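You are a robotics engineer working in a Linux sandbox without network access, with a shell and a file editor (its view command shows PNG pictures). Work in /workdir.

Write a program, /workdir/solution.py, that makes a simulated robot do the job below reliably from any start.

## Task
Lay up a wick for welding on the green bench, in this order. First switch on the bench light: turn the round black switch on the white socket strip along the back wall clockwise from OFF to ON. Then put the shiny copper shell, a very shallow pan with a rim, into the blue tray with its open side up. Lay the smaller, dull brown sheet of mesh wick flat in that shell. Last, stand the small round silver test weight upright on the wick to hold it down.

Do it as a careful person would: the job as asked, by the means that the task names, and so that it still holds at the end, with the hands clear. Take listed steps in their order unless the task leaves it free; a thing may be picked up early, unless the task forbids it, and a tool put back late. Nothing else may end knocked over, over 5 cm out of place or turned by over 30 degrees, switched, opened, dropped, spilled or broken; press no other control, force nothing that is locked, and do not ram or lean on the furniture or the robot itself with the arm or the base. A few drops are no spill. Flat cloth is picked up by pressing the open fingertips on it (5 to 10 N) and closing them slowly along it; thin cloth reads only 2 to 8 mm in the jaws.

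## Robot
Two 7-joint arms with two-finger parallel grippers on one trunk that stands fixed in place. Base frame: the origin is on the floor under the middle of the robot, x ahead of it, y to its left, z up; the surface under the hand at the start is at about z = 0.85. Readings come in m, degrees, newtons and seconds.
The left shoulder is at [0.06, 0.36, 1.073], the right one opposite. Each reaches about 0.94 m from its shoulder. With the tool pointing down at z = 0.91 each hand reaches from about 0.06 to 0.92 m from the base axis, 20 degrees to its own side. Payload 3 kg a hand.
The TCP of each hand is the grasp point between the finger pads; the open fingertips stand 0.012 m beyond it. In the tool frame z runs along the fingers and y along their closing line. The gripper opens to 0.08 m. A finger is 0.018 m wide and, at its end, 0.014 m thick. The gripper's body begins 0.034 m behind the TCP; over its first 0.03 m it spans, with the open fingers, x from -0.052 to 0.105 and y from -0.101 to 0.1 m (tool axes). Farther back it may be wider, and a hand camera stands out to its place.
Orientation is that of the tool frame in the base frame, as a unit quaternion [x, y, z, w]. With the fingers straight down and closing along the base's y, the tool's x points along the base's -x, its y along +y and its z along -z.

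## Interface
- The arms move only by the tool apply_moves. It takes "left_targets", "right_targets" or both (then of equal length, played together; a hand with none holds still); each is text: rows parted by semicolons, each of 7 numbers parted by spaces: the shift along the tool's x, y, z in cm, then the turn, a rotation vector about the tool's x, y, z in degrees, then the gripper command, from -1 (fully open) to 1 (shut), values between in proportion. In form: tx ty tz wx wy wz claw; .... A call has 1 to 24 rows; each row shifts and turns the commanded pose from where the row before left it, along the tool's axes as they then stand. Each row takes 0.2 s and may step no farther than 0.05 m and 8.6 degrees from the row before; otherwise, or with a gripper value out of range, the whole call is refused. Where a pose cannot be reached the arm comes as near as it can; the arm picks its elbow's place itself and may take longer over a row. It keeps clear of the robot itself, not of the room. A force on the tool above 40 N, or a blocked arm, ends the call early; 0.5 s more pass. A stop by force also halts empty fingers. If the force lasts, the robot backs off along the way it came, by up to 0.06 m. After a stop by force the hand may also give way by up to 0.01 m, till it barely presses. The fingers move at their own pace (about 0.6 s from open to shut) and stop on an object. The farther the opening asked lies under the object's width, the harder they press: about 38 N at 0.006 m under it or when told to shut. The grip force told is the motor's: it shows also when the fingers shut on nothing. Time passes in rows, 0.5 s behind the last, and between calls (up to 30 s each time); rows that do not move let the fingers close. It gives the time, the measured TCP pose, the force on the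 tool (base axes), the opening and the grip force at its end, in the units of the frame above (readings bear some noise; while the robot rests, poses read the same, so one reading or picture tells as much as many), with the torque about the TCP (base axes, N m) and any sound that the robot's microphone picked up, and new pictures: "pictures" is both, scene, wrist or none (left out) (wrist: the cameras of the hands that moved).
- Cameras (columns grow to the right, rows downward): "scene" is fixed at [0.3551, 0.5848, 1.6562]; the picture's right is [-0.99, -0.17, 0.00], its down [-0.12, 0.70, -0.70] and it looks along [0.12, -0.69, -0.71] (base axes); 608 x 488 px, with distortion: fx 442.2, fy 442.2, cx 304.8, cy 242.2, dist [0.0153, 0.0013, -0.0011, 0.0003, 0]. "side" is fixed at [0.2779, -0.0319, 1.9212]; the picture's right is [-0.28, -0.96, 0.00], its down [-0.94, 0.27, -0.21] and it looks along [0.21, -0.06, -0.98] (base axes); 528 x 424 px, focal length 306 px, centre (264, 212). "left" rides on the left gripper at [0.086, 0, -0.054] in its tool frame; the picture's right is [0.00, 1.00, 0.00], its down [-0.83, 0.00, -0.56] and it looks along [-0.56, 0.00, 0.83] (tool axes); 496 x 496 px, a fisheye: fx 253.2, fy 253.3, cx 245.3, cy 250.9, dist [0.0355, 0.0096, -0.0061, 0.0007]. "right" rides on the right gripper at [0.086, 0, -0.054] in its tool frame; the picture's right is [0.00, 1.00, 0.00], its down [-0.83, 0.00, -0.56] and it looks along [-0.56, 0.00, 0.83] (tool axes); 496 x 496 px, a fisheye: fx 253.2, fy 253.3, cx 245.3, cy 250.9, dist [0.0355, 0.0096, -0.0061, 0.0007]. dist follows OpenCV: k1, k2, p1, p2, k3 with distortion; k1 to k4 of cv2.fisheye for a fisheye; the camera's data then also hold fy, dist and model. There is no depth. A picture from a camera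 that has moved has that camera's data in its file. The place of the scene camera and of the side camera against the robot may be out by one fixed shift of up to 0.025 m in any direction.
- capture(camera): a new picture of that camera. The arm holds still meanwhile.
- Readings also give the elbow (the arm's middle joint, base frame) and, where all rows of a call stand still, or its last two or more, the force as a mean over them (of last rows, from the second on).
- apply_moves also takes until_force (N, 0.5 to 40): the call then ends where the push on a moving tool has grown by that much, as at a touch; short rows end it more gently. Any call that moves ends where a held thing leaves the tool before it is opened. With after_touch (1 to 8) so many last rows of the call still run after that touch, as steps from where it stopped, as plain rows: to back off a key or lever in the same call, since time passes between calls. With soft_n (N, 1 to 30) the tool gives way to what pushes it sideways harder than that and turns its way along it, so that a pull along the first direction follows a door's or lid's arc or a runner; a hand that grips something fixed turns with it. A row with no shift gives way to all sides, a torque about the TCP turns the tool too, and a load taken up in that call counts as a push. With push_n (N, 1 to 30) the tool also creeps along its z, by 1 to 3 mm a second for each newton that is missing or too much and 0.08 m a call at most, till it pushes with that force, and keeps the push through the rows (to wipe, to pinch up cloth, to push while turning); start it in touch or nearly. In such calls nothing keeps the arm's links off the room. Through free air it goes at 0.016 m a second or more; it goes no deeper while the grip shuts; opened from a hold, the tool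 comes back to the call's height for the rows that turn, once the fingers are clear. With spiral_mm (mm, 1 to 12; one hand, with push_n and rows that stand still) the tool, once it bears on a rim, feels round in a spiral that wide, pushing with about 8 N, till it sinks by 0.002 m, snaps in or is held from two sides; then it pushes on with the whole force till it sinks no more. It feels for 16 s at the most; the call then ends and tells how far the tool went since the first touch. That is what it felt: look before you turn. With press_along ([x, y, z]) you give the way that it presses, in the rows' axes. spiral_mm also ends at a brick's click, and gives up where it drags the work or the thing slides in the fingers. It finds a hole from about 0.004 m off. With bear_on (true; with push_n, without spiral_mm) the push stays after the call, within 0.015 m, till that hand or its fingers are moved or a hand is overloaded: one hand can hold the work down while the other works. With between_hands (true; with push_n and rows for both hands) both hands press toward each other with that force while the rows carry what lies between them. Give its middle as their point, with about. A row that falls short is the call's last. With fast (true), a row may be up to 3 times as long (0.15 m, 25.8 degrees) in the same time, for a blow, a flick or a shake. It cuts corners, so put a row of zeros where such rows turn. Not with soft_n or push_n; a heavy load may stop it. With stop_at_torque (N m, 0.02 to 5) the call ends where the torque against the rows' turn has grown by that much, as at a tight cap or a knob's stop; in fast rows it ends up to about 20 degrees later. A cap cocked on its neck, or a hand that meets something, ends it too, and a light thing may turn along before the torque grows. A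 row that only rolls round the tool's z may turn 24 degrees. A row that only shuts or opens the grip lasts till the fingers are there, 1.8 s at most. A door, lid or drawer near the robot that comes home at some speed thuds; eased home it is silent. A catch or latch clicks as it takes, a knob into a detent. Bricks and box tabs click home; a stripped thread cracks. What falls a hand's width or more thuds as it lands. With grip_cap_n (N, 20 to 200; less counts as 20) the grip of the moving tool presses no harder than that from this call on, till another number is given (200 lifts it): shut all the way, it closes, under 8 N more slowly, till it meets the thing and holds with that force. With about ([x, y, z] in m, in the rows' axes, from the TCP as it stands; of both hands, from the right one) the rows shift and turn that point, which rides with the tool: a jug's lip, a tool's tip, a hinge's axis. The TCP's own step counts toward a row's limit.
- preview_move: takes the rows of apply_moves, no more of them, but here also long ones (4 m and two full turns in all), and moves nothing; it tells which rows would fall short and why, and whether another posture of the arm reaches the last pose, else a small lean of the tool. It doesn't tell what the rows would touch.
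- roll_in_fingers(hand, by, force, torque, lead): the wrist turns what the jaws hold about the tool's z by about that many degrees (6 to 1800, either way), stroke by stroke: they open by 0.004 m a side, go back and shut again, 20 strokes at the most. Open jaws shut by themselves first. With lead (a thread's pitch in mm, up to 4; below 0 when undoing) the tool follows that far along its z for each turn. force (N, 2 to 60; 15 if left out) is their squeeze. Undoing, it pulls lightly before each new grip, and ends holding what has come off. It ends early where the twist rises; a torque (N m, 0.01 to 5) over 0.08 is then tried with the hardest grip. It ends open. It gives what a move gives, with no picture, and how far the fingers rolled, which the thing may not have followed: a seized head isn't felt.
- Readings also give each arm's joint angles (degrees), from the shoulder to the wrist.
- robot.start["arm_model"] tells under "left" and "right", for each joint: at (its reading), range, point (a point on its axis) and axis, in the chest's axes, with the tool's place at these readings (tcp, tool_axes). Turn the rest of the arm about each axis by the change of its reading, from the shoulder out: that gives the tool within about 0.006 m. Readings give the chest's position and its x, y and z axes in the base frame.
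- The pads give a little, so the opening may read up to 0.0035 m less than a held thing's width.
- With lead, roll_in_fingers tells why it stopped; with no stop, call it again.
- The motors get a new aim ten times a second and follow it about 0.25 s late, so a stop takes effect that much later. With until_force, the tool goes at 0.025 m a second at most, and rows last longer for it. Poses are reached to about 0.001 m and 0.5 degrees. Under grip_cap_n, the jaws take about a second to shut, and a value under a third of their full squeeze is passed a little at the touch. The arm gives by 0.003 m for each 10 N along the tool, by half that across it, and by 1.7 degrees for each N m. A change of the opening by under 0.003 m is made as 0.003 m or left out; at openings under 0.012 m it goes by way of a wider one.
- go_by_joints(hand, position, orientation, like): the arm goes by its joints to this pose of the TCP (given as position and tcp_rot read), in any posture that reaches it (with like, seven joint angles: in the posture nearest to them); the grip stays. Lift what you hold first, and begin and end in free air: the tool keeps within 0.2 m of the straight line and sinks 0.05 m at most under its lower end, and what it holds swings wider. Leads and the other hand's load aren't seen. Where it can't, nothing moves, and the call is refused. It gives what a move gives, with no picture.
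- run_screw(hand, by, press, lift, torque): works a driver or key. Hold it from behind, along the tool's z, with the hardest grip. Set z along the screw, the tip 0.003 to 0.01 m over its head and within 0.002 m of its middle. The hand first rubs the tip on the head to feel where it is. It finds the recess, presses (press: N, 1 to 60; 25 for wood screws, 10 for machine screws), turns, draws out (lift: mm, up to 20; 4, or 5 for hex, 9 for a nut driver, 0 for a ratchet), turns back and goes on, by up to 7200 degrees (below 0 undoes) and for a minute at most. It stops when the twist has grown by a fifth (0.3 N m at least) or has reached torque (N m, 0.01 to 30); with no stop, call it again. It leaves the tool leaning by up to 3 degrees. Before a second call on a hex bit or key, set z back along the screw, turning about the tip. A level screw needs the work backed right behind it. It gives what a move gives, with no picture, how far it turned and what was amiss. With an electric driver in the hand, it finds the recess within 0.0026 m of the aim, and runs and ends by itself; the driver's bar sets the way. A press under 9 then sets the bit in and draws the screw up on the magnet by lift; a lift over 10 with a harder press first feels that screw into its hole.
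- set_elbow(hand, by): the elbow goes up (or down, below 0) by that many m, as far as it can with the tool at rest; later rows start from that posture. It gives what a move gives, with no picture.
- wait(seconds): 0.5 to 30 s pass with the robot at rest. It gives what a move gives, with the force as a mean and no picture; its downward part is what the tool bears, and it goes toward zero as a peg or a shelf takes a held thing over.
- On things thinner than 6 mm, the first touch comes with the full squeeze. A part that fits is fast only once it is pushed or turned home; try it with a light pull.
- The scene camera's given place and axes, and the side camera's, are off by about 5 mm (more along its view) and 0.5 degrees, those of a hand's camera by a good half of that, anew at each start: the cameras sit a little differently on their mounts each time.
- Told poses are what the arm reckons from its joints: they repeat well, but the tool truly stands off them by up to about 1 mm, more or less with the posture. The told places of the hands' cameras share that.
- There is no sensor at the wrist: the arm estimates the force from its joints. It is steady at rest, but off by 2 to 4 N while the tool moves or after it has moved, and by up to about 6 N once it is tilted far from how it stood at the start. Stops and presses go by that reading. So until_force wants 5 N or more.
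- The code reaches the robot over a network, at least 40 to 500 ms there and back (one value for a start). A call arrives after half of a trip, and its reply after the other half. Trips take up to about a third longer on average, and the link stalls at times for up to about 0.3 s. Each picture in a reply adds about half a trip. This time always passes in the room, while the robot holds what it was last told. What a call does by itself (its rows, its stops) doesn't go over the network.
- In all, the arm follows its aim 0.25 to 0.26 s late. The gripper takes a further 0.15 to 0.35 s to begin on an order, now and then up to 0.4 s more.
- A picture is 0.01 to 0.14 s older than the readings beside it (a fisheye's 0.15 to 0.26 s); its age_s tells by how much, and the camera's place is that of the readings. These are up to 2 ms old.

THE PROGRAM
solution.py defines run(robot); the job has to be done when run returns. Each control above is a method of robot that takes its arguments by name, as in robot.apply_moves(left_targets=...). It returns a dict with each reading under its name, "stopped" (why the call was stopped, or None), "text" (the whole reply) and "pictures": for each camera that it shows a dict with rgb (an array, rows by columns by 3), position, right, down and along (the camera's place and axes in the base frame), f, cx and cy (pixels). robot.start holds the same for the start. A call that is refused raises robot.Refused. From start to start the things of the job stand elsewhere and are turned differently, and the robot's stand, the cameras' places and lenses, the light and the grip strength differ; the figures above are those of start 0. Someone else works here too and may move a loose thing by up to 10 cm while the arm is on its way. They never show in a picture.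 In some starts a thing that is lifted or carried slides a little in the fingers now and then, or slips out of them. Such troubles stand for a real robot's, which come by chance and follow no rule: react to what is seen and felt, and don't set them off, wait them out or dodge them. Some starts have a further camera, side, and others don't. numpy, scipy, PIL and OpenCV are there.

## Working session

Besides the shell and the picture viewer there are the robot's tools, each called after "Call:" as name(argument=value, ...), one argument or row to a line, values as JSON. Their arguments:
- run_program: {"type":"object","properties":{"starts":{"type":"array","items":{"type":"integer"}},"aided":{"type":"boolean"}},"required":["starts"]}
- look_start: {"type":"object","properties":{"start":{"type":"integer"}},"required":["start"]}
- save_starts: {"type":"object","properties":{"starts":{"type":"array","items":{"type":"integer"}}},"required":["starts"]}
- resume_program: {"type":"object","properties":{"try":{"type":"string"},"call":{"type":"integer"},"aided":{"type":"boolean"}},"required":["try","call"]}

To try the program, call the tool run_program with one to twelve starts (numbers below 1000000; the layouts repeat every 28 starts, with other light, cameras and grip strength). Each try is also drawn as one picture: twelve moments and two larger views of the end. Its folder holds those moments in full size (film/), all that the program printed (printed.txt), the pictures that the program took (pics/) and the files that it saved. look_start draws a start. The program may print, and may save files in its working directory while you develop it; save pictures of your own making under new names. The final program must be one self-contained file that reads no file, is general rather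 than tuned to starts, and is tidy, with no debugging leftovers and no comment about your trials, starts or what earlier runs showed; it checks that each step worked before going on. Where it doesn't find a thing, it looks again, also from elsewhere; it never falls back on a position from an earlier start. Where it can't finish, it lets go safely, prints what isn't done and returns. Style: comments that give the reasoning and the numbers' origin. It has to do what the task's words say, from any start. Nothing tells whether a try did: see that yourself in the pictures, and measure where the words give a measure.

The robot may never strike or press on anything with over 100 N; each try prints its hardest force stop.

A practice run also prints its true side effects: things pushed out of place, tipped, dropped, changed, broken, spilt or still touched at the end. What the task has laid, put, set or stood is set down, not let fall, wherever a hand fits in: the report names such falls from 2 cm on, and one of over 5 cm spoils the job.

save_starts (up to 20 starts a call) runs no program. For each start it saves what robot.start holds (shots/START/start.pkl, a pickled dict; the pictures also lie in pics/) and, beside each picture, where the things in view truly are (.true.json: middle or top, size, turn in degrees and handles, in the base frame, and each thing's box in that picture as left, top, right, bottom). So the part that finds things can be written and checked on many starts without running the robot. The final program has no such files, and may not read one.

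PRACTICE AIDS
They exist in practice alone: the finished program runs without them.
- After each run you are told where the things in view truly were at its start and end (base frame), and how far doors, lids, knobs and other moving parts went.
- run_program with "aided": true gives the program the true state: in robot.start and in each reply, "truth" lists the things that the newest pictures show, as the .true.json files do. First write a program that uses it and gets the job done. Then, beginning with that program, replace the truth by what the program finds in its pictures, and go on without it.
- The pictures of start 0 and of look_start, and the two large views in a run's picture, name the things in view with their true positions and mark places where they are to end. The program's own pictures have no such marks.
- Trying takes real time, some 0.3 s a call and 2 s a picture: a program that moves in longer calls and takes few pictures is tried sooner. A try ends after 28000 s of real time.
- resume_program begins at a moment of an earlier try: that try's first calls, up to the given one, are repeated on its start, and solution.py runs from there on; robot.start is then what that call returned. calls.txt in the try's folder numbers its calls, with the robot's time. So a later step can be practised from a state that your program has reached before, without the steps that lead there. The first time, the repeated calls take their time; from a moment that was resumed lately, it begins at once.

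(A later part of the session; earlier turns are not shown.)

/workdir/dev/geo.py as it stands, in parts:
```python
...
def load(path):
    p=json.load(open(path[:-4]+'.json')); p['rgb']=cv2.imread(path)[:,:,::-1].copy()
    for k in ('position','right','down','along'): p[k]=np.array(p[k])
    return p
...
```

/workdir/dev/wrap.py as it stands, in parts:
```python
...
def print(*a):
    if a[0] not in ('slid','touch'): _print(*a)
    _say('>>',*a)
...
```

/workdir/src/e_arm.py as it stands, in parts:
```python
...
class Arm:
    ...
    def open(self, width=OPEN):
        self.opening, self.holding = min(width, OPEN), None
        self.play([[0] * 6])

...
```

Call:
run_program(
  starts=[2,3,4,5,8,9,11,12],
  aided=true,
)

```text
start 2: the program ran to its end; ended at 99 s after 58 calls; force stops 0; side effects: none; picture: runs/012_start2/film.png
truly, at the start (base frame, m): wick bench light switch middle [0.929, 0.03, 1.05], turned to 0.0 degrees (shut 0.0, open 90.0); clean shell middle [0.4, -0.141, 0.852], turned -108.0 degrees; wick tray top [0.496, 0.205, 0.854], turned 44.0 degrees; mesh wick middle [0.436, -0.006, 0.851], turned -177.0 degrees; test weight middle [0.291, 0.099, 0.872], turned 86.0 degrees; spot welder lever middle [0.673, -0.451, 1.172], turned to -0.0 degrees (shut 0.0, open 75.0); spot welder ram middle [0.635, -0.4, 1.049], slid to -0.0 (shut 0.0, open 0.04); spot welder power switch middle [0.548, -0.17, 0.91], turned to 0.0 degrees (shut 0.0, open 90.0); wick tray middle [0.496, 0.205, 0.864], turned 44.0 degrees; mesh roll middle [0.76, -0.042, 1.6], turned -87.0 degrees
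truly, at the end (base frame, m): wick bench light switch middle [0.929, 0.03, 1.05], turned to 90.0 degrees (shut 0.0, open 90.0); clean shell middle [0.462, 0.237, 0.87], turned -47.0 degrees; wick tray top [0.496, 0.205, 0.854], turned 43.0 degrees; mesh wick middle [0.436, -0.006, 0.851], turned -177.0 degrees; test weight middle [0.291, 0.099, 0.872], turned 86.0 degrees; wick tray middle [0.496, 0.205, 0.864], turned 43.0 degrees
truly, parts that move: wick bench light switch turns from 0 (shut) to 90 (open) degrees: 0 at the start, 0 to 90 on the way, 90 at the end; spot welder lever turns from 0 (shut) to 75 (open) degrees: -0 at the start, -0 to -0 on the way, -0 at the end; spot welder ram slides from 0 (shut) to 40 (open) mm: -0 at the start, -0 to -0 on the way, -0 at the end; spot welder power switch turns from 0 (shut) to 90 (open) degrees: 0 at the start, 0 to 0 on the way, 0 at the end; wick bench shells drawer slides from 0 (shut) to 384 (open) mm: 0 at the start, 0 to 0 on the way, 0 at the end
With the shell: the shell isn't lying in the jaws as it should
With the shell: the left arm can't get there: it found no way there; nothing moved
Not done: the shell could not be placed

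start 3: the program ran to its end; ended at 131 s after 74 calls; force stops 0; side effects: none; picture: runs/012_start3/film.png
truly, at the start (base frame, m): wick bench light switch middle [0.929, 0.03, 1.05], turned to 0.0 degrees (shut 0.0, open 90.0); clean shell middle [0.272, -0.128, 0.852], turned -73.0 degrees; wick tray top [0.505, 0.053, 0.854], turned -169.0 degrees; mesh wick middle [0.398, 0.278, 0.851], turned -86.0 degrees; test weight middle [0.266, 0.095, 0.872], turned -140.0 degrees; spot welder lever middle [0.673, -0.451, 1.172], turned to -0.0 degrees (shut 0.0, open 75.0); spot welder ram middle [0.635, -0.4, 1.049], slid to -0.0 (shut 0.0, open 0.04); spot welder power switch middle [0.548, -0.17, 0.91], turned to 0.0 degrees (shut 0.0, open 90.0)
truly, at the end (base frame, m): wick bench light switch middle [0.929, 0.03, 1.05], turned to 90.0 degrees (shut 0.0, open 90.0); clean shell middle [0.468, -0.001, 0.87], turned -79.0 degrees; wick tray top [0.505, 0.053, 0.854], turned -169.0 degrees; mesh wick middle [0.398, 0.278, 0.851], turned -86.0 degrees; test weight middle [0.266, 0.095, 0.872], turned -140.0 degrees; wick tray middle [0.505, 0.053, 0.864], turned -169.0 degrees; spot welder power switch middle [0.548, -0.17, 0.91], turned to 0.0 degrees (shut 0.0, open 90.0); spot welder lever middle [0.673, -0.451, 1.172], turned to -0.0 degrees (shut 0.0, open 75.0); spot welder ram middle [0.635, -0.4, 1.049], slid to -0.0 (shut 0.0, open 0.04)
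truly, parts that move: wick bench light switch turns from 0 (shut) to 90 (open) degrees: 0 at the start, 0 to 90 on the way, 90 at the end; spot welder lever turns from 0 (shut) to 75 (open) degrees: -0 at the start, -0 to -0 on the way, -0 at the end; spot welder ram slides from 0 (shut) to 40 (open) mm: -0 at the start, -0 to -0 on the way, -0 at the end; spot welder power switch turns from 0 (shut) to 90 (open) degrees: 0 at the start, 0 to 0 on the way, 0 at the end; wick bench shells drawer slides from 0 (shut) to 384 (open) mm: 0 at the start, 0 to 0 on the way, 0 at the end
With the shell: the shell slipped out of the fingers
With the shell: the shell slipped out of the fingers
Not done: the shell could not be placed

start 4: the program ran to its end; ended at 179 s after 108 calls; force stops 0; side effects: none; picture: runs/012_start4/film.png
truly, at the start (base frame, m): wick bench light switch middle [0.929, 0.03, 1.05], turned to 0.0 degrees (shut 0.0, open 90.0); clean shell middle [0.427, -0.253, 0.852], turned 73.0 degrees; wick tray top [0.501, 0.073, 0.854], turned -65.0 degrees; mesh wick middle [0.28, 0.131, 0.851], turned -72.0 degrees; test weight middle [0.473, 0.249, 0.872], turned 20.0 degrees; spot welder lever middle [0.674, -0.451, 1.172], turned to -0.0 degrees (shut 0.0, open 75.0); spot welder ram middle [0.635, -0.4, 1.049], slid to -0.0 (shut 0.0, open 0.04); spot welder power switch middle [0.548, -0.17, 0.91], turned to 0.0 degrees (shut 0.0, open 90.0); mesh roll middle [0.76, -0.041, 1.6], turned -87.0 degrees; wick tray middle [0.501, 0.073, 0.864], turned -65.0 degrees; mesh roll middle [0.76, 0.066, 1.6], turned -90.0 degrees
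truly, at the end (base frame, m): wick bench light switch middle [0.929, 0.03, 1.05], turned to 90.0 degrees (shut 0.0, open 90.0); clean shell middle [0.5, 0.072, 0.856], turned 25.0 degrees; wick tray top [0.502, 0.072, 0.854], turned -65.0 degrees; mesh wick middle [0.287, 0.133, 0.851], turned -72.0 degrees; test weight middle [0.473, 0.249, 0.872], turned 20.0 degrees; wick tray middle [0.502, 0.072, 0.864], turned -65.0 degrees; spot welder power switch middle [0.548, -0.17, 0.91], turned to 0.0 degrees (shut 0.0, open 90.0)
truly, parts that move: wick bench light switch turns from 0 (shut) to 90 (open) degrees: 0 at the start, 0 to 90 on the way, 90 at the end; spot welder lever turns from 0 (shut) to 75 (open) degrees: -0 at the start, -0 to -0 on the way, -0 at the end; spot welder ram slides from 0 (shut) to 40 (open) mm: -0 at the start, -0 to -0 on the way, -0 at the end; spot welder power switch turns from 0 (shut) to 90 (open) degrees: 0 at the start, 0 to 0 on the way, 0 at the end
With the shell: the shell slipped out of the fingers
With the wick: the jaws closed to 44 mm, not on the wick
With the wick: the left arm can't get there: it found no way there; nothing moved
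Not done: the wick could not be placed

start 5: the program ran to its end; ended at 406 s after 251 calls; force stops 2, the hardest at 40 N; side effects: none; picture: runs/012_start5/film.png
truly, at the start (base frame, m): wick bench light switch middle [0.929, -0.02, 1.05], turned to 0.0 degrees (shut 0.0, open 90.0); clean shell middle [0.316, -0.227, 0.852], turned -1.0 degrees; wick tray top [0.502, 0.122, 0.854], turned -108.0 degrees; mesh wick middle [0.351, 0.144, 0.851], turned -178.0 degrees; test weight middle [0.324, 0.22, 0.872], turned -94.0 degrees; spot welder ram middle [0.635, -0.45, 1.049], slid to -0.0 (shut 0.0, open 0.04); spot welder lever middle [0.673, -0.501, 1.172], turned to -0.0 degrees (shut 0.0, open 75.0); spot welder power switch middle [0.548, -0.22, 0.91], turned to 0.0 degrees (shut 0.0, open 90.0); mesh roll middle [0.76, 0.12, 1.6], turned -91.0 degrees; wick tray middle [0.502, 0.122, 0.864], turned -108.0 degrees
truly, at the end (base frame, m): wick bench light switch middle [0.929, -0.02, 1.05], turned to 90.0 degrees (shut 0.0, open 90.0); clean shell middle [0.502, 0.118, 0.856], turned -18.0 degrees; wick tray top [0.502, 0.122, 0.854], turned -108.0 degrees; mesh wick middle [0.501, 0.12, 0.858], turned 161.0 degrees; test weight middle [0.324, 0.22, 0.872], turned -94.0 degrees; wick tray middle [0.502, 0.122, 0.864], turned -108.0 degrees
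truly, parts that move: wick bench light switch turns from 0 (shut) to 90 (open) degrees: 0 at the start, 0 to 90 on the way, 90 at the end; spot welder ram slides from 0 (shut) to 40 (open) mm: -0 at the start, -0 to -0 on the way, -0 at the end; spot welder lever turns from 0 (shut) to 75 (open) degrees: -0 at the start, -0 to -0 on the way, -0 at the end; spot welder power switch turns from 0 (shut) to 90 (open) degrees: 0 at the start, 0 to 0 on the way, 0 at the end; wick bench shells drawer slides from 0 (shut) to 384 (open) mm: 0 at the start, 0 to 0 on the way, 0 at the end
With the weight: the weight couldn't be got between the fingers
With the weight: the weight couldn't be got between the fingers
Not done: the weight could not be placed

start 8: the program ran to its end; ended at 198 s after 121 calls; force stops 0; side effects: none; picture: runs/012_start8/film.png
truly, at the start (base frame, m): wick bench light switch middle [0.929, -0.02, 1.05], turned to 0.0 degrees (shut 0.0, open 90.0); clean shell middle [0.394, -0.194, 0.852], turned -79.0 degrees; wick tray top [0.475, -0.008, 0.854], turned -103.0 degrees; mesh wick middle [0.317, 0.062, 0.851], turned 161.0 degrees; test weight middle [0.263, -0.019, 0.872], turned -31.0 degrees; spot welder ram middle [0.635, -0.45, 1.049], slid to -0.0 (shut 0.0, open 0.04); spot welder power switch middle [0.548, -0.22, 0.91], turned to 0.0 degrees (shut 0.0, open 90.0); spot welder lever middle [0.674, -0.501, 1.172], turned to -0.0 degrees (shut 0.0, open 75.0); mesh roll middle [0.759, 0.12, 1.6], turned -91.0 degrees; wick tray middle [0.475, -0.008, 0.864], turned -103.0 degrees; mesh roll middle [0.76, 0.016, 1.6], turned -90.0 degrees
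truly, at the end (base frame, m): wick bench light switch middle [0.929, -0.02, 1.05], turned to 90.0 degrees (shut 0.0, open 90.0); clean shell middle [0.466, 0.014, 0.856], turned -12.0 degrees; wick tray top [0.476, -0.007, 0.854], turned -103.0 degrees; mesh wick middle [0.526, 0.001, 0.87], turned 167.0 degrees; test weight middle [0.263, -0.019, 0.872], turned -31.0 degrees; spot welder ram middle [0.635, -0.45, 1.049], slid to -0.0 (shut 0.0, open 0.04); spot welder power switch middle [0.548, -0.22, 0.91], turned to 0.0 degrees (shut 0.0, open 90.0); spot welder lever middle [0.674, -0.501, 1.172], turned to -0.0 degrees (shut 0.0, open 75.0)
truly, parts that move: wick bench light switch turns from 0 (shut) to 90 (open) degrees: 0 at the start, 0 to 90 on the way, 90 at the end; spot welder ram slides from 0 (shut) to 40 (open) mm: -0 at the start, -0 to -0 on the way, -0 at the end; spot welder power switch turns from 0 (shut) to 90 (open) degrees: 0 at the start, 0 to 0 on the way, 0 at the end; spot welder lever turns from 0 (shut) to 75 (open) degrees: -0 at the start, -0 to -0 on the way, -0 at the end; wick bench shells drawer slides from 0 (shut) to 384 (open) mm: 0 at the start, 0 to 0 on the way, 0 at the end; wick bench powder drawer slides from 0 (shut) to 384 (open) mm: 0 at the start, 0 to 0 on the way, 0 at the end
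With the wick: the shell isn't where it was seen
With the wick: not found: wick
Not done: the wick could not be placed

start 9: the program ran to its end; ended at 93 s after 49 calls; force stops 0; side effects: none; picture: runs/012_start9/film.png
truly, at the start (base frame, m): wick bench light switch middle [0.929, -0.02, 1.05], turned to 0.0 degrees (shut 0.0, open 90.0); clean shell middle [0.402, -0.258, 0.852], turned 33.0 degrees; wick tray top [0.493, 0.143, 0.854], turned -71.0 degrees; mesh wick middle [0.343, -0.062, 0.851], turned -24.0 degrees; test weight middle [0.272, 0.122, 0.872], turned 145.0 degrees; spot welder ram middle [0.635, -0.45, 1.049], slid to -0.0 (shut 0.0, open 0.04); spot welder lever middle [0.674, -0.501, 1.172], turned to -0.0 degrees (shut 0.0, open 75.0); spot welder power switch middle [0.548, -0.22, 0.91], turned to 0.0 degrees (shut 0.0, open 90.0); mesh roll middle [0.759, 0.12, 1.6], turned -91.0 degrees; wick tray middle [0.493, 0.143, 0.864], turned -71.0 degrees
truly, at the end (base frame, m): wick bench light switch middle [0.929, -0.02, 1.05], turned to 90.0 degrees (shut 0.0, open 90.0); clean shell middle [0.402, -0.258, 0.852], turned 33.0 degrees; wick tray top [0.493, 0.143, 0.854], turned -71.0 degrees; mesh wick middle [0.343, -0.062, 0.851], turned -24.0 degrees; test weight middle [0.272, 0.122, 0.872], turned 145.0 degrees; spot welder power switch middle [0.548, -0.22, 0.91], turned to 0.0 degrees (shut 0.0, open 90.0); spot welder ram middle [0.635, -0.45, 1.049], slid to -0.0 (shut 0.0, open 0.04); spot welder lever middle [0.674, -0.501, 1.172], turned to -0.0 degrees (shut 0.0, open 75.0)
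truly, parts that move: wick bench light switch turns from 0 (shut) to 90 (open) degrees: 0 at the start, 0 to 90 on the way, 90 at the end; spot welder ram slides from 0 (shut) to 40 (open) mm: -0 at the start, -0 to -0 on the way, -0 at the end; spot welder lever turns from 0 (shut) to 75 (open) degrees: -0 at the start, -0 to -0 on the way, -0 at the end; spot welder power switch turns from 0 (shut) to 90 (open) degrees: 0 at the start, 0 to 0 on the way, 0 at the end
With the shell: the shell isn't where it was seen
With the shell: the shell isn't where it was seen
Not done: the shell could not be placed

start 11: the program ran to its end; ended at 166 s after 90 calls; force stops 0; side effects: none; picture: runs/012_start11/film.png
truly, at the start (base frame, m): wick bench light switch middle [0.929, -0.02, 1.05], turned to 0.0 degrees (shut 0.0, open 90.0); clean shell middle [0.445, -0.198, 0.852], turned -95.0 degrees; wick tray top [0.433, 0.182, 0.854], turned 29.0 degrees; mesh wick middle [0.266, -0.158, 0.851], turned 174.0 degrees; test weight middle [0.357, -0.026, 0.872], turned -123.0 degrees; spot welder ram middle [0.635, -0.45, 1.049], slid to -0.0 (shut 0.0, open 0.04); spot welder lever middle [0.673, -0.501, 1.172], turned to -0.0 degrees (shut 0.0, open 75.0); spot welder power switch middle [0.548, -0.22, 0.91], turned to 0.0 degrees (shut 0.0, open 90.0); wick tray middle [0.433, 0.182, 0.864], turned 29.0 degrees
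truly, at the end (base frame, m): wick bench light switch middle [0.929, -0.02, 1.05], turned to 90.0 degrees (shut 0.0, open 90.0); clean shell middle [0.447, 0.135, 0.87], turned -61.0 degrees; wick tray top [0.433, 0.182, 0.854], turned 29.0 degrees; mesh wick middle [0.266, -0.158, 0.851], turned 174.0 degrees; test weight middle [0.357, -0.026, 0.872], turned -123.0 degrees; wick tray middle [0.433, 0.182, 0.864], turned 29.0 degrees; spot welder ram middle [0.635, -0.45, 1.049], slid to -0.0 (shut 0.0, open 0.04); spot welder lever middle [0.673, -0.501, 1.172], turned to -0.0 degrees (shut 0.0, open 75.0); spot welder power switch middle [0.548, -0.22, 0.91], turned to 0.0 degrees (shut 0.0, open 90.0)
truly, parts that move: wick bench light switch turns from 0 (shut) to 90 (open) degrees: 0 at the start, 0 to 90 on the way, 90 at the end; spot welder ram slides from 0 (shut) to 40 (open) mm: -0 at the start, -0 to -0 on the way, -0 at the end; spot welder lever turns from 0 (shut) to 75 (open) degrees: -0 at the start, -0 to -0 on the way, -0 at the end; spot welder power switch turns from 0 (shut) to 90 (open) degrees: 0 at the start, 0 to 0 on the way, 0 at the end
With the shell: the shell slipped out of the fingers
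With the shell: the shell slipped out of the fingers
Not done: the shell could not be placed

start 12: the program ran to its end; ended at 209 s after 130 calls; force stops 0; side effects: none; picture: runs/012_start12/film.png
truly, at the start (base frame, m): wick bench light switch middle [0.929, -0.02, 1.05], turned to 0.0 degrees (shut 0.0, open 90.0); clean shell middle [0.48, -0.335, 0.852], turned 21.0 degrees; wick tray top [0.459, 0.101, 0.854], turned 92.0 degrees; mesh wick middle [0.472, -0.077, 0.851], turned -110.0 degrees; test weight middle [0.302, 0.179, 0.872], turned -161.0 degrees; spot welder lever middle [0.674, -0.501, 1.172], turned to -0.0 degrees (shut 0.0, open 75.0); spot welder ram middle [0.635, -0.45, 1.049], slid to -0.0 (shut 0.0, open 0.04); spot welder power switch middle [0.548, -0.22, 0.91], turned to 0.0 degrees (shut 0.0, open 90.0); wick tray middle [0.459, 0.101, 0.864], turned 92.0 degrees
truly, at the end (base frame, m): wick bench light switch middle [0.929, -0.02, 1.05], turned to 89.9 degrees (shut 0.0, open 90.0); clean shell middle [0.48, -0.335, 0.852], turned 21.0 degrees; wick tray top [0.459, 0.101, 0.854], turned 92.0 degrees; mesh wick middle [0.472, -0.077, 0.851], turned -110.0 degrees; test weight middle [0.302, 0.179, 0.872], turned -161.0 degrees; spot welder ram middle [0.635, -0.45, 1.049], slid to -0.0 (shut 0.0, open 0.04); spot welder power switch middle [0.548, -0.22, 0.91], turned to 0.0 degrees (shut 0.0, open 90.0); spot welder lever middle [0.674, -0.501, 1.172], turned to -0.0 degrees (shut 0.0, open 75.0)
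truly, parts that move: wick bench light switch turns from 0 (shut) to 90 (open) degrees: 0 at the start, 0 to 90 on the way, 89.9 at the end; spot welder lever turns from 0 (shut) to 75 (open) degrees: -0 at the start, -0 to -0 on the way, -0 at the end; spot welder ram slides from 0 (shut) to 40 (open) mm: -0 at the start, -0 to -0 on the way, -0 at the end; spot welder power switch turns from 0 (shut) to 90 (open) degrees: 0 at the start, 0 to 0 on the way, 0 at the end; wick bench shells drawer slides from 0 (shut) to 384 (open) mm: 0 at the start, 0 to 0 on the way, 0 at the end
With the shell: the shell couldn't be got between the fingers
With the shell: the shell couldn't be got between the fingers
Not done: the shell could not be placed
```

```bash
cd /workdir; for s in 2 3 4 11; do echo "== $s"; n=$(grep -n "With the shell" runs/012_start$s/trace.txt | head -1 | cut -d: -f1); head -$n runs/012_start$s/trace.txt | tail -14 | sed -E 's/ q\[[^]]*\]//; s/^ +//; s/ +/ /g' | cut -c1-170; done
```

```text
== 2
dz -0.1 px 0.43
fit shell air0 [0.9 1. 1. 1. ] pitch 0.0 err [-0.7 0.5] z0.0 y-0.2 tilt0
find shell 0.89 [ 0.3993 -0.1405 0.85 ] 71.8 err [-0.7 0.5] z0.0 y-0.2 tilt0
[42] 74 apply r [ 0.3996 -0.1409 0.8621] F[ 3 -2 0] w0.0692
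[43] 76 apply r [ 0.3992 -0.1401 0.9025] F[ 2 -1 -3] w0.0692
[44] 76 apply r [ 0.3991 -0.1402 0.9024] F[ 2 -1 -3] w0.0692
fit shell air1 [0.1 1. 0.6 0.65] pitch -0.3 err [-0.5 0.3] z-0.8 y-0.2 tilt0
[45] 78 apply r [ 0.399 -0.1401 0.9031] F[ 1 -1 -2] w0.0692
[46] 79 apply r [ 0.3992 -0.1401 0.9026] F[ 1 -1 -3] w0.0692
[47] 80 apply r [ 0.3998 -0.1397 0.9043] F[ 2 -1 -3] w0.0692
[48] 85 apply r [0.4547 0.2446 0.9028] F[ 1 -2 -2] w0.0692
[49] 86 apply r [0.4545 0.2444 0.903 ] F[ 1 -2 -2] w0.0692
fit shell air1 [0.7 1. 0.6 0.2] pitch -0.4 err [0.2 0.2] z0.3 y-0.3 tilt0
>> With the shell: the shell isn't lying in the jaws as it should
== 3
[37] 72 apply l [ 0.2727 -0.1271 0.9019] F[-1 0 0] w0.0799
[38] 74 apply l [ 0.2726 -0.1274 0.8699] F[0 1 0] w0.0799
[39] 74 apply l [ 0.2725 -0.1274 0.8697] F[0 1 0] w0.0799
dz -0.0 px 0.46
fit shell air0 [1. 1. 1. 1.] pitch 0.0 err [0.6 1.1] z0.0 y-0.4 tilt0
find shell 0.88 [ 0.2726 -0.1269 0.85 ] 106.6 err [0.6 1.1] z0.0 y-0.4 tilt0
[40] 78 apply l [ 0.2726 -0.1274 0.8623] F[1 1 1] w0.0799 stopped in row 15 (left hand): the force on the tool changed by as much as was asked; the 
[41] 79 apply l [ 0.2727 -0.1275 0.8623] F[1 1 1] w0.0799
dz 0.1 px 0.44
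fit shell air0 [1. 1. 1. 0.8] pitch 0.0 err [0.8 1.3] z0.0 y-0.7 tilt0
find shell 0.82 [ 0.2728 -0.1267 0.85 ] 106.3 err [0.8 1.3] z0.0 y-0.7 tilt0
[42] 81 apply l [ 0.2726 -0.1274 0.8623] F[1 0 1] w0.0691
[43] 83 apply l [ 0.2726 -0.1271 0.9018] F[0 1 0] w0.0652 stopped in row 4 (left hand): the held thing left the tool; the commanded pose is now the 
>> With the shell: the shell slipped out of the fingers
== 4
[40] 78 apply r [ 0.4259 -0.2534 0.8623] F[-1 2 0] w0.0800 stopped in row 15 (right hand): the force on the tool changed by as much as was asked; the
[41] 79 apply r [ 0.426 -0.2534 0.8624] F[-1 2 -1] w0.0800
dz -0.5 px 0.43
fit shell air0 [0.9 1. 0.8 1. ] pitch 0.0 err [-0.9 -0.2] z0.0 y-0.9 tilt0
find shell 0.86 [ 0.4261 -0.2532 0.85 ] 72.1 err [-0.9 -0.2] z0.0 y-0.9 tilt0
[42] 81 apply r [ 0.426 -0.2534 0.8624] F[-1 3 -1] w0.0692
[43] 82 apply r [ 0.4259 -0.2537 0.9016] F[-1 1 1] w0.0692
[44] 83 apply r [ 0.4258 -0.2536 0.9014] F[-1 1 1] w0.0692
fit shell air1 [1. 1. 0.6 0.65] pitch -1.0 err [-0.3 0.6] z-1.0 y-0.7 tilt0
[45] 85 apply r [ 0.4259 -0.2535 0.9039] F[0 1 0] w0.0692
[46] 87 apply r [ 0.3422 -0.0896 0.9023] F[-1 2 0] w0.0692
[47] 89 apply r [ 0.3409 -0.09 0.9038] F[-1 1 1] w0.0692
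[48] 90 apply r [ 0.341 -0.0898 0.903 ] F[-1 1 -1] w0.0625 stopped in row 3 (right hand): the held thing left the tool; the commanded pose is now the
>> With the shell: the shell slipped out of the fingers
== 11
[49] 100 apply r [ 0.4034 -0.173 0.8693] F[-2 0 1] w0.0798
[50] 103 apply r [ 0.4032 -0.1729 0.8624] F[-3 2 0] w0.0798 stopped in row 13 (right hand): the force on the tool changed by as much as was asked; the
[51] 104 apply r [ 0.4033 -0.1729 0.8624] F[-3 2 0] w0.0798
dz 0.3 px 0.43
fit shell air0 [1. 1. 0.5 1. ] pitch 0.0 err [-1.1 -0.4] z0.0 y-0.4 tilt0
find shell 0.85 [ 0.4029 -0.1734 0.85 ] 84.6 err [-1.1 -0.4] z0.0 y-0.4 tilt0
[52] 106 apply r [ 0.4034 -0.1729 0.8627] F[-2 1 0] w0.0692
[53] 107 apply r [ 0.4029 -0.1732 0.9018] F[-1 0 0] w0.0692
[54] 108 apply r [ 0.4028 -0.1732 0.9018] F[0 0 0] w0.0692
fit shell air1 [1. 1. 0.55 0.7 ] pitch -0.9 err [-1.1 1.1] z-0.8 y0.4 tilt0
[55] 110 apply r [ 0.4029 -0.1733 0.9036] F[ 0 -1 -1] w0.0692
[56] 112 apply r [0.462 0.0382 0.9031] F[ 0 1 -1] w0.0692
[57] 114 apply r [0.462 0.0377 0.9039] F[-2 2 -1] w0.0600 stopped in row 3 (right hand): the held thing left the tool; the commanded pose is now the
>> With the shell: the shell slipped out of the fingers
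```

```bash
cd /workdir; cat > dev/held.py <<'E'
import sys,pickle,numpy as np
from scipy.spatial.transform import Rotation as R
np.set_printoptions(precision=1,suppress=True,linewidth=200)
for run in sys.argv[1:]:
    L=pickle.load(open('/workdir/runs/'+run+'/log.pkl','rb')); print('==',run)
    for i,e in enumerate(L):
        if e['call']!='apply_moves': continue
        h='left' if 'left_targets' in e['kw'] else 'right'
        w=e[h+'_gripper_width']; f=e[h+'_gripper_force']; p=np.array(e[h+'_position'])
        if 'left the tool' in str(e['stopped']): print(i,round(e['clock']),'LEFT',w,[l for l in e['text'].split('\n') if 'sound' in l or 'heard' in l or 'thud' in l])
        if f<10 or p[2]>1 or not e['pics']: continue
        M=R.from_quat(e[h+'_tcp_rot']).as_matrix()
        for t in e.get('truth',[]):
            if 'centre' in t and t['name'] in('clean shell','mesh wick','test weight') and np.linalg.norm(np.array(t['centre'])-p)<0.035 and abs(t['size'][1]-w)<0.006:
                print(i,round(e['clock']),h,t['name'],'w',w,'f',f,(np.array(t['centre'])-p)@M*1000,'tilt',t['tilt'],'z',p[2])
E
python3 dev/held.py 011_start{0,1,10} 012_start{2,3,4,5,8,11}; python3 - <<'E'
import pickle
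L=pickle.load(open('/workdir/runs/012_start3/log.pkl','rb')); print(L[43]['text']); print([t for t in L[41]['truth'] if t['name']=='clean shell'])
E
```

```text
== 011_start0
45 82 right clean shell w 0.0692 f 18.6 [0.1 0.  9.7] tilt 0 z 0.9017
50 88 right clean shell w 0.0692 f 18.4 [-0.5  0.2  9.7] tilt 0 z 0.9047
52 91 right clean shell w 0.0692 f 18.2 [ 0.   0.2 10.4] tilt 0 z 0.8814
80 135 left mesh wick w 0.0551 f 18.6 [-22.3  -0.5  11.6] tilt 0 z 0.9016
86 142 left mesh wick w 0.0551 f 18.4 [-21.8  -0.4  11.8] tilt 0 z 0.9029
88 145 left mesh wick w 0.0551 f 18.4 [-21.6   0.2  11.5] tilt 0 z 0.8825
110 178 right test weight w 0.0296 f 38.0 [-1.2 -1.  -2.5] tilt 0 z 0.9095
115 184 right test weight w 0.0296 f 37.7 [-0.4 -0.5 -2.3] tilt 0 z 0.9107
117 186 right test weight w 0.0296 f 37.9 [-1.1 -0.5 -2.1] tilt 0 z 0.8909
== 011_start1
45 77 left clean shell w 0.0692 f 17.2 [-9.9  0.2 10.1] tilt 0 z 0.9021
50 83 left clean shell w 0.0692 f 17.0 [-10.2  -0.1  10.6] tilt 0 z 0.9046
52 86 left clean shell w 0.0692 f 17.6 [-9.5  0.2 10.8] tilt 0 z 0.8808
75 119 left mesh wick w 0.0551 f 17.7 [-1.2  0.1 11.5] tilt 0 z 0.9015
80 126 left mesh wick w 0.0551 f 17.7 [-1.1  0.4 11.3] tilt 1 z 0.9033
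82 128 left mesh wick w 0.0551 f 17.8 [-0.9  0.4 11.6] tilt 0 z 0.8816
== 011_start10
55 120 right clean shell w 0.069 f 17.9 [ 2.2 -0.1 10.9] tilt 0 z 0.9019
61 131 right clean shell w 0.069 f 17.3 [ 1.8  0.5 11.1] tilt 0 z 0.9051
63 134 right clean shell w 0.069 f 17.5 [ 1.8  0.5 11.3] tilt 0 z 0.8813
97 197 left mesh wick w 0.0551 f 17.2 [-0.9 -0.4 11.8] tilt 1 z 0.9018
102 206 left mesh wick w 0.0551 f 17.3 [-0.7 -0.2 11.6] tilt 0 z 0.9026
104 210 left mesh wick w 0.0551 f 17.4 [-1.3 -0.3 11.3] tilt 1 z 0.8823
== 012_start2
44 76 right clean shell w 0.0692 f 17.8 [-0.2  0.1 10.4] tilt 0 z 0.9024
49 86 right clean shell w 0.0692 f 18.1 [-0.8 -0.  10. ] tilt 0 z 0.903
== 012_start3
43 83 LEFT 0.0652 []
66 120 left clean shell w 0.0691 f 17.1 [-0.3 -0.3 10.6] tilt 0 z 0.9016
70 126 LEFT 0.0652 []
== 012_start4
44 83 right clean shell w 0.0692 f 18.3 [-0.6  0.  10.4] tilt 0 z 0.9014
48 90 LEFT 0.0625 []
71 125 right clean shell w 0.0692 f 18.5 [ 0.2 -0.3 10.8] tilt 1 z 0.9018
76 132 right clean shell w 0.0692 f 18.1 [-0.8 -0.3 10.5] tilt 0 z 0.9025
79 137 right clean shell w 0.0692 f 18.6 [-0.5  0.1 10.3] tilt 0 z 0.8793
== 012_start5
44 81 right clean shell w 0.069 f 20.8 [-0.3  0.3 11. ] tilt 0 z 0.902
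50 91 right clean shell w 0.069 f 21.0 [-0.6  0.5 10. ] tilt 0 z 0.905
54 97 right clean shell w 0.069 f 20.7 [-0.6  0.  10.9] tilt 0 z 0.8799
92 166 right mesh wick w 0.055 f 21.3 [-11.6   0.3  12. ] tilt 0 z 0.902
97 174 right mesh wick w 0.055 f 20.9 [-11.   -0.2  11.5] tilt 0 z 0.9044
103 181 right mesh wick w 0.055 f 20.8 [-11.4  -0.5  11.9] tilt 0 z 0.8829
== 012_start8
44 77 left clean shell w 0.0691 f 18.8 [ 1.2 -0.3 10.9] tilt 0 z 0.9019
49 84 left clean shell w 0.0691 f 18.3 [ 0.7 -0.7 10. ] tilt 0 z 0.903
52 88 left clean shell w 0.0691 f 18.2 [ 0.6 -0.4 10.2] tilt 0 z 0.8792
85 142 left mesh wick w 0.0552 f 18.9 [10.8 -0.4 11.9] tilt 0 z 0.9019
90 148 left mesh wick w 0.0552 f 19.5 [10.9  0.1 11.8] tilt 0 z 0.9028
93 151 left mesh wick w 0.0552 f 19.3 [11.  -0.2 11.3] tilt 0 z 0.8823
96 154 left mesh wick w 0.0552 f 19.2 [10.8 -0.1 11.2] tilt 0 z 0.9022
== 012_start11
54 108 right clean shell w 0.0692 f 17.1 [ 0.8 -0.3 10.8] tilt 0 z 0.9018
57 114 LEFT 0.06 []
81 154 left clean shell w 0.069 f 20.1 [ 0.4  0.  10.4] tilt 0 z 0.9014
86 160 LEFT 0.0642 []
clock: 82.8
left_position: [0.2726, -0.1271, 0.9018]
left_tcp_rot: [0.598, 0.801, 0.0, 0.002]
left_ft_force: [0.5, 1.0, 0.4]
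left_moment: [-0.1, 0.18, 0.11]
left_gripper_width: 0.0652
left_gripper_force: 0.2
left_joint angles: [51.0, 12.3, 15.3, 131.1, -5.6, 37.0, -3.1]
left_elbow: [0.1342, 0.2339, 1.365]
right_position: [0.36, -0.3998, 1.22]
right_tcp_rot: [0.0, 1.0, 0.0, 0.0]
right_ft_force: [-1.9, 1.0, 2.4]
right_moment: [-0.25, -0.02, 0.01]
right_gripper_width: 0.0799
right_gripper_force: 0.1
right_joint angles: [-7.1, -46.2, -0.3, 137.2, -0.2, 89.0, -7.3]
right_elbow: [-0.1101, -0.339, 1.3512]
left joints allow a turn about the tool's z of: [240.0, -130.0]
chest position: [-0.0, 0.0001, 1.0729]
chest axes: [[1.0, 0.0, 0.0], [0.0, 1.0, 0.0], [0.0, 0.0, 1.0]]
stopped in row 4 (left hand): the held thing left the tool; the commanded pose is now the measured one
[{'name': 'clean shell', 'centre': [0.272, -0.128, 0.852], 'size': [0.09, 0.07, 0.004], 'yaw': -73.0, 'tilt': 0, 'foot_top_z': [0.85, 0.854]}]
```

View /workdir/runs/012_start3/film.png

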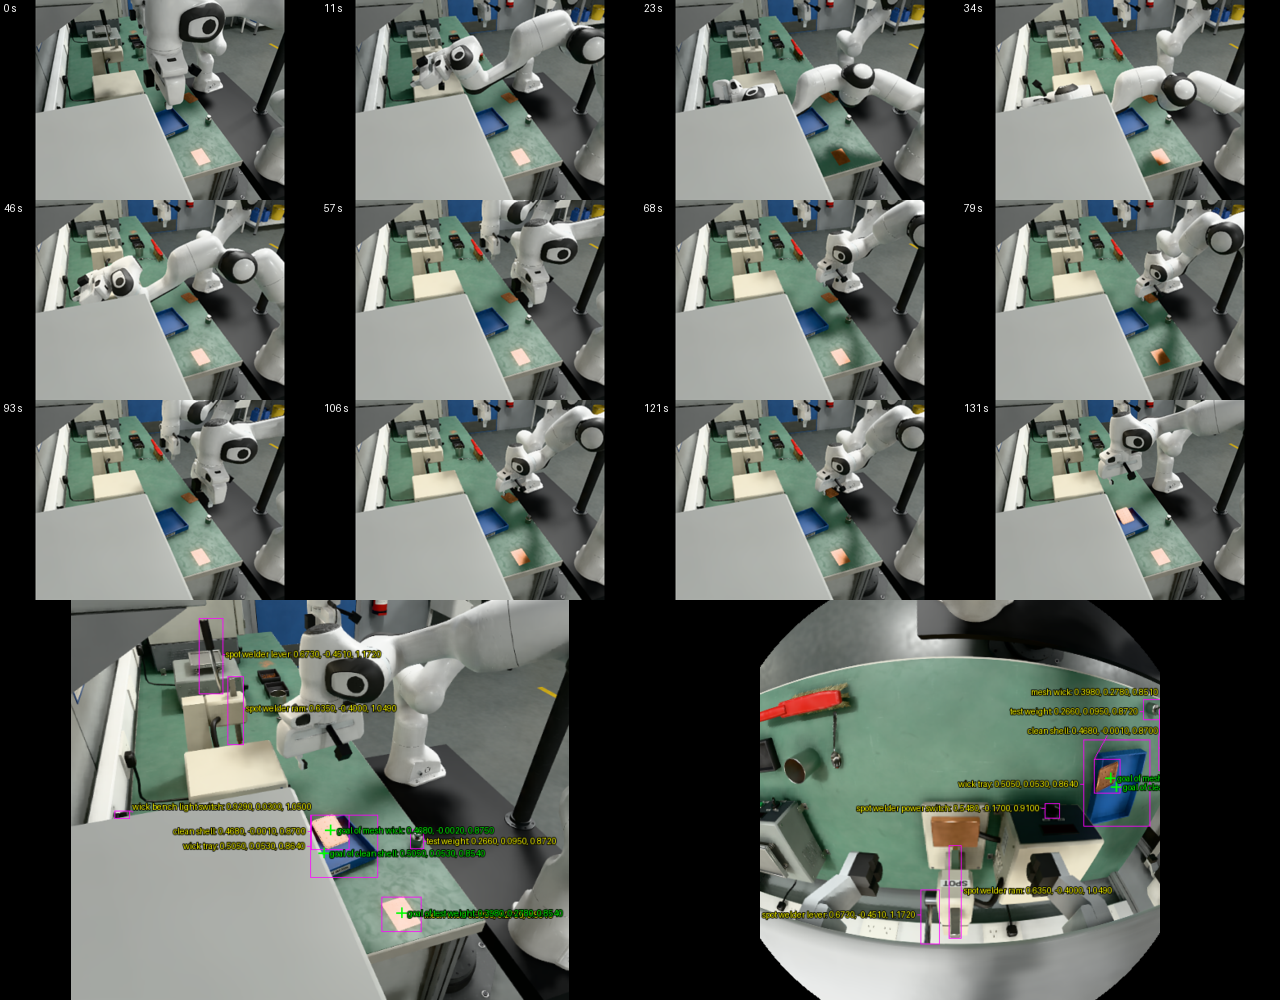

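```bash
cd /workdir; sed -n 40,45p runs/012_start3/calls.txt | cut -c1-220; cat > dev/x_grip.py <<'E'
def run(robot):
    from numpy import array
    r=robot.apply_moves(left_targets="0 0 0 0 0 0 1",grip_cap_n=200); print(r['clock'],r['left_gripper_width'],r['left_gripper_force'])
    for k in range(12):
        rows=["0 0 -1 0 0 0 1"]*4 if k==0 else [f"0 {1.5*(-1)**k} 0 0 0 0 1"]*5
        r=robot.apply_moves(left_targets="; ".join(rows),pictures='wrist')
        t=[t for t in r['truth'] if t['name']=='clean shell']
        print(r['clock'],r['left_gripper_width'],r['left_gripper_force'],r['stopped'],[((array(x['centre'])-r['left_position']).round(4),x['tilt']) for x in t])
        if r['stopped']: break
E
cp dev/x_grip.py solution.py
```

```text
40 78.3 s apply_moves
41 79.2 s apply_moves
42 81.1 s apply_moves
43 82.8 s apply_moves
44 84.1 s apply_moves
45 86.2 s apply_moves
```

Call:
resume_program(
  try="012_start3",
  call=41,
  aided=true,
)

```text
start 3: the program ran to its end; ended at 83 s after 2 calls; force stops 0; side effects: clean shell was let fall 3 cm into its place; picture: runs/013_start3/film.png
truly, at the start (base frame, m): wick bench light switch middle [0.929, 0.03, 1.05], turned to 0.0 degrees (shut 0.0, open 90.0); clean shell middle [0.272, -0.128, 0.852], turned -73.0 degrees; wick tray top [0.505, 0.053, 0.854], turned -169.0 degrees; mesh wick middle [0.398, 0.278, 0.851], turned -86.0 degrees; test weight middle [0.266, 0.095, 0.872], turned -140.0 degrees; spot welder lever middle [0.673, -0.451, 1.172], turned to -0.0 degrees (shut 0.0, open 75.0); spot welder ram middle [0.635, -0.4, 1.049], slid to -0.0 (shut 0.0, open 0.04); spot welder power switch middle [0.548, -0.17, 0.91], turned to 0.0 degrees (shut 0.0, open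 90.0)
truly, at the end (base frame, m): wick bench light switch middle [0.929, 0.03, 1.05], turned to 90.0 degrees (shut 0.0, open 90.0); clean shell middle [0.273, -0.128, 0.852], turned -75.0 degrees; wick tray top [0.505, 0.053, 0.854], turned -169.0 degrees; mesh wick middle [0.398, 0.278, 0.851], turned -86.0 degrees; test weight middle [0.266, 0.095, 0.872], turned -140.0 degrees; spot welder power switch middle [0.548, -0.17, 0.91], turned to 0.0 degrees (shut 0.0, open 90.0); wick tray middle [0.505, 0.053, 0.864], turned -169.0 degrees; spot welder lever middle [0.673, -0.451, 1.172], turned to -0.0 degrees (shut 0.0, open 75.0); spot welder ram middle [0.635, -0.4, 1.049], slid to -0.0 (shut 0.0, open 0.04); wick bench shells drawer middle [0.437, 0.074, 0.638], slid to 0.0 (shut 0.0, open 0.384)
truly, parts that move: wick bench light switch turns from 0 (shut) to 90 (open) degrees: 0 at the start, 0 to 90 on the way, 90 at the end; spot welder lever turns from 0 (shut) to 75 (open) degrees: -0 at the start, -0 to -0 on the way, -0 at the end; spot welder ram slides from 0 (shut) to 40 (open) mm: -0 at the start, -0 to -0 on the way, -0 at the end; spot welder power switch turns from 0 (shut) to 90 (open) degrees: 0 at the start, 0 to 0 on the way, 0 at the end; wick bench shells drawer slides from 0 (shut) to 384 (open) mm: 0 at the start, 0 to 0 on the way, 0 at the end
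81.1 0.0688 40.6
82.8 0.0587 0.1 stopped in row 4 (left hand): the held thing left the tool; the commanded pose is now the measured one [(array([ 0.0003, -0.0006, -0.0505]), 0)]
```

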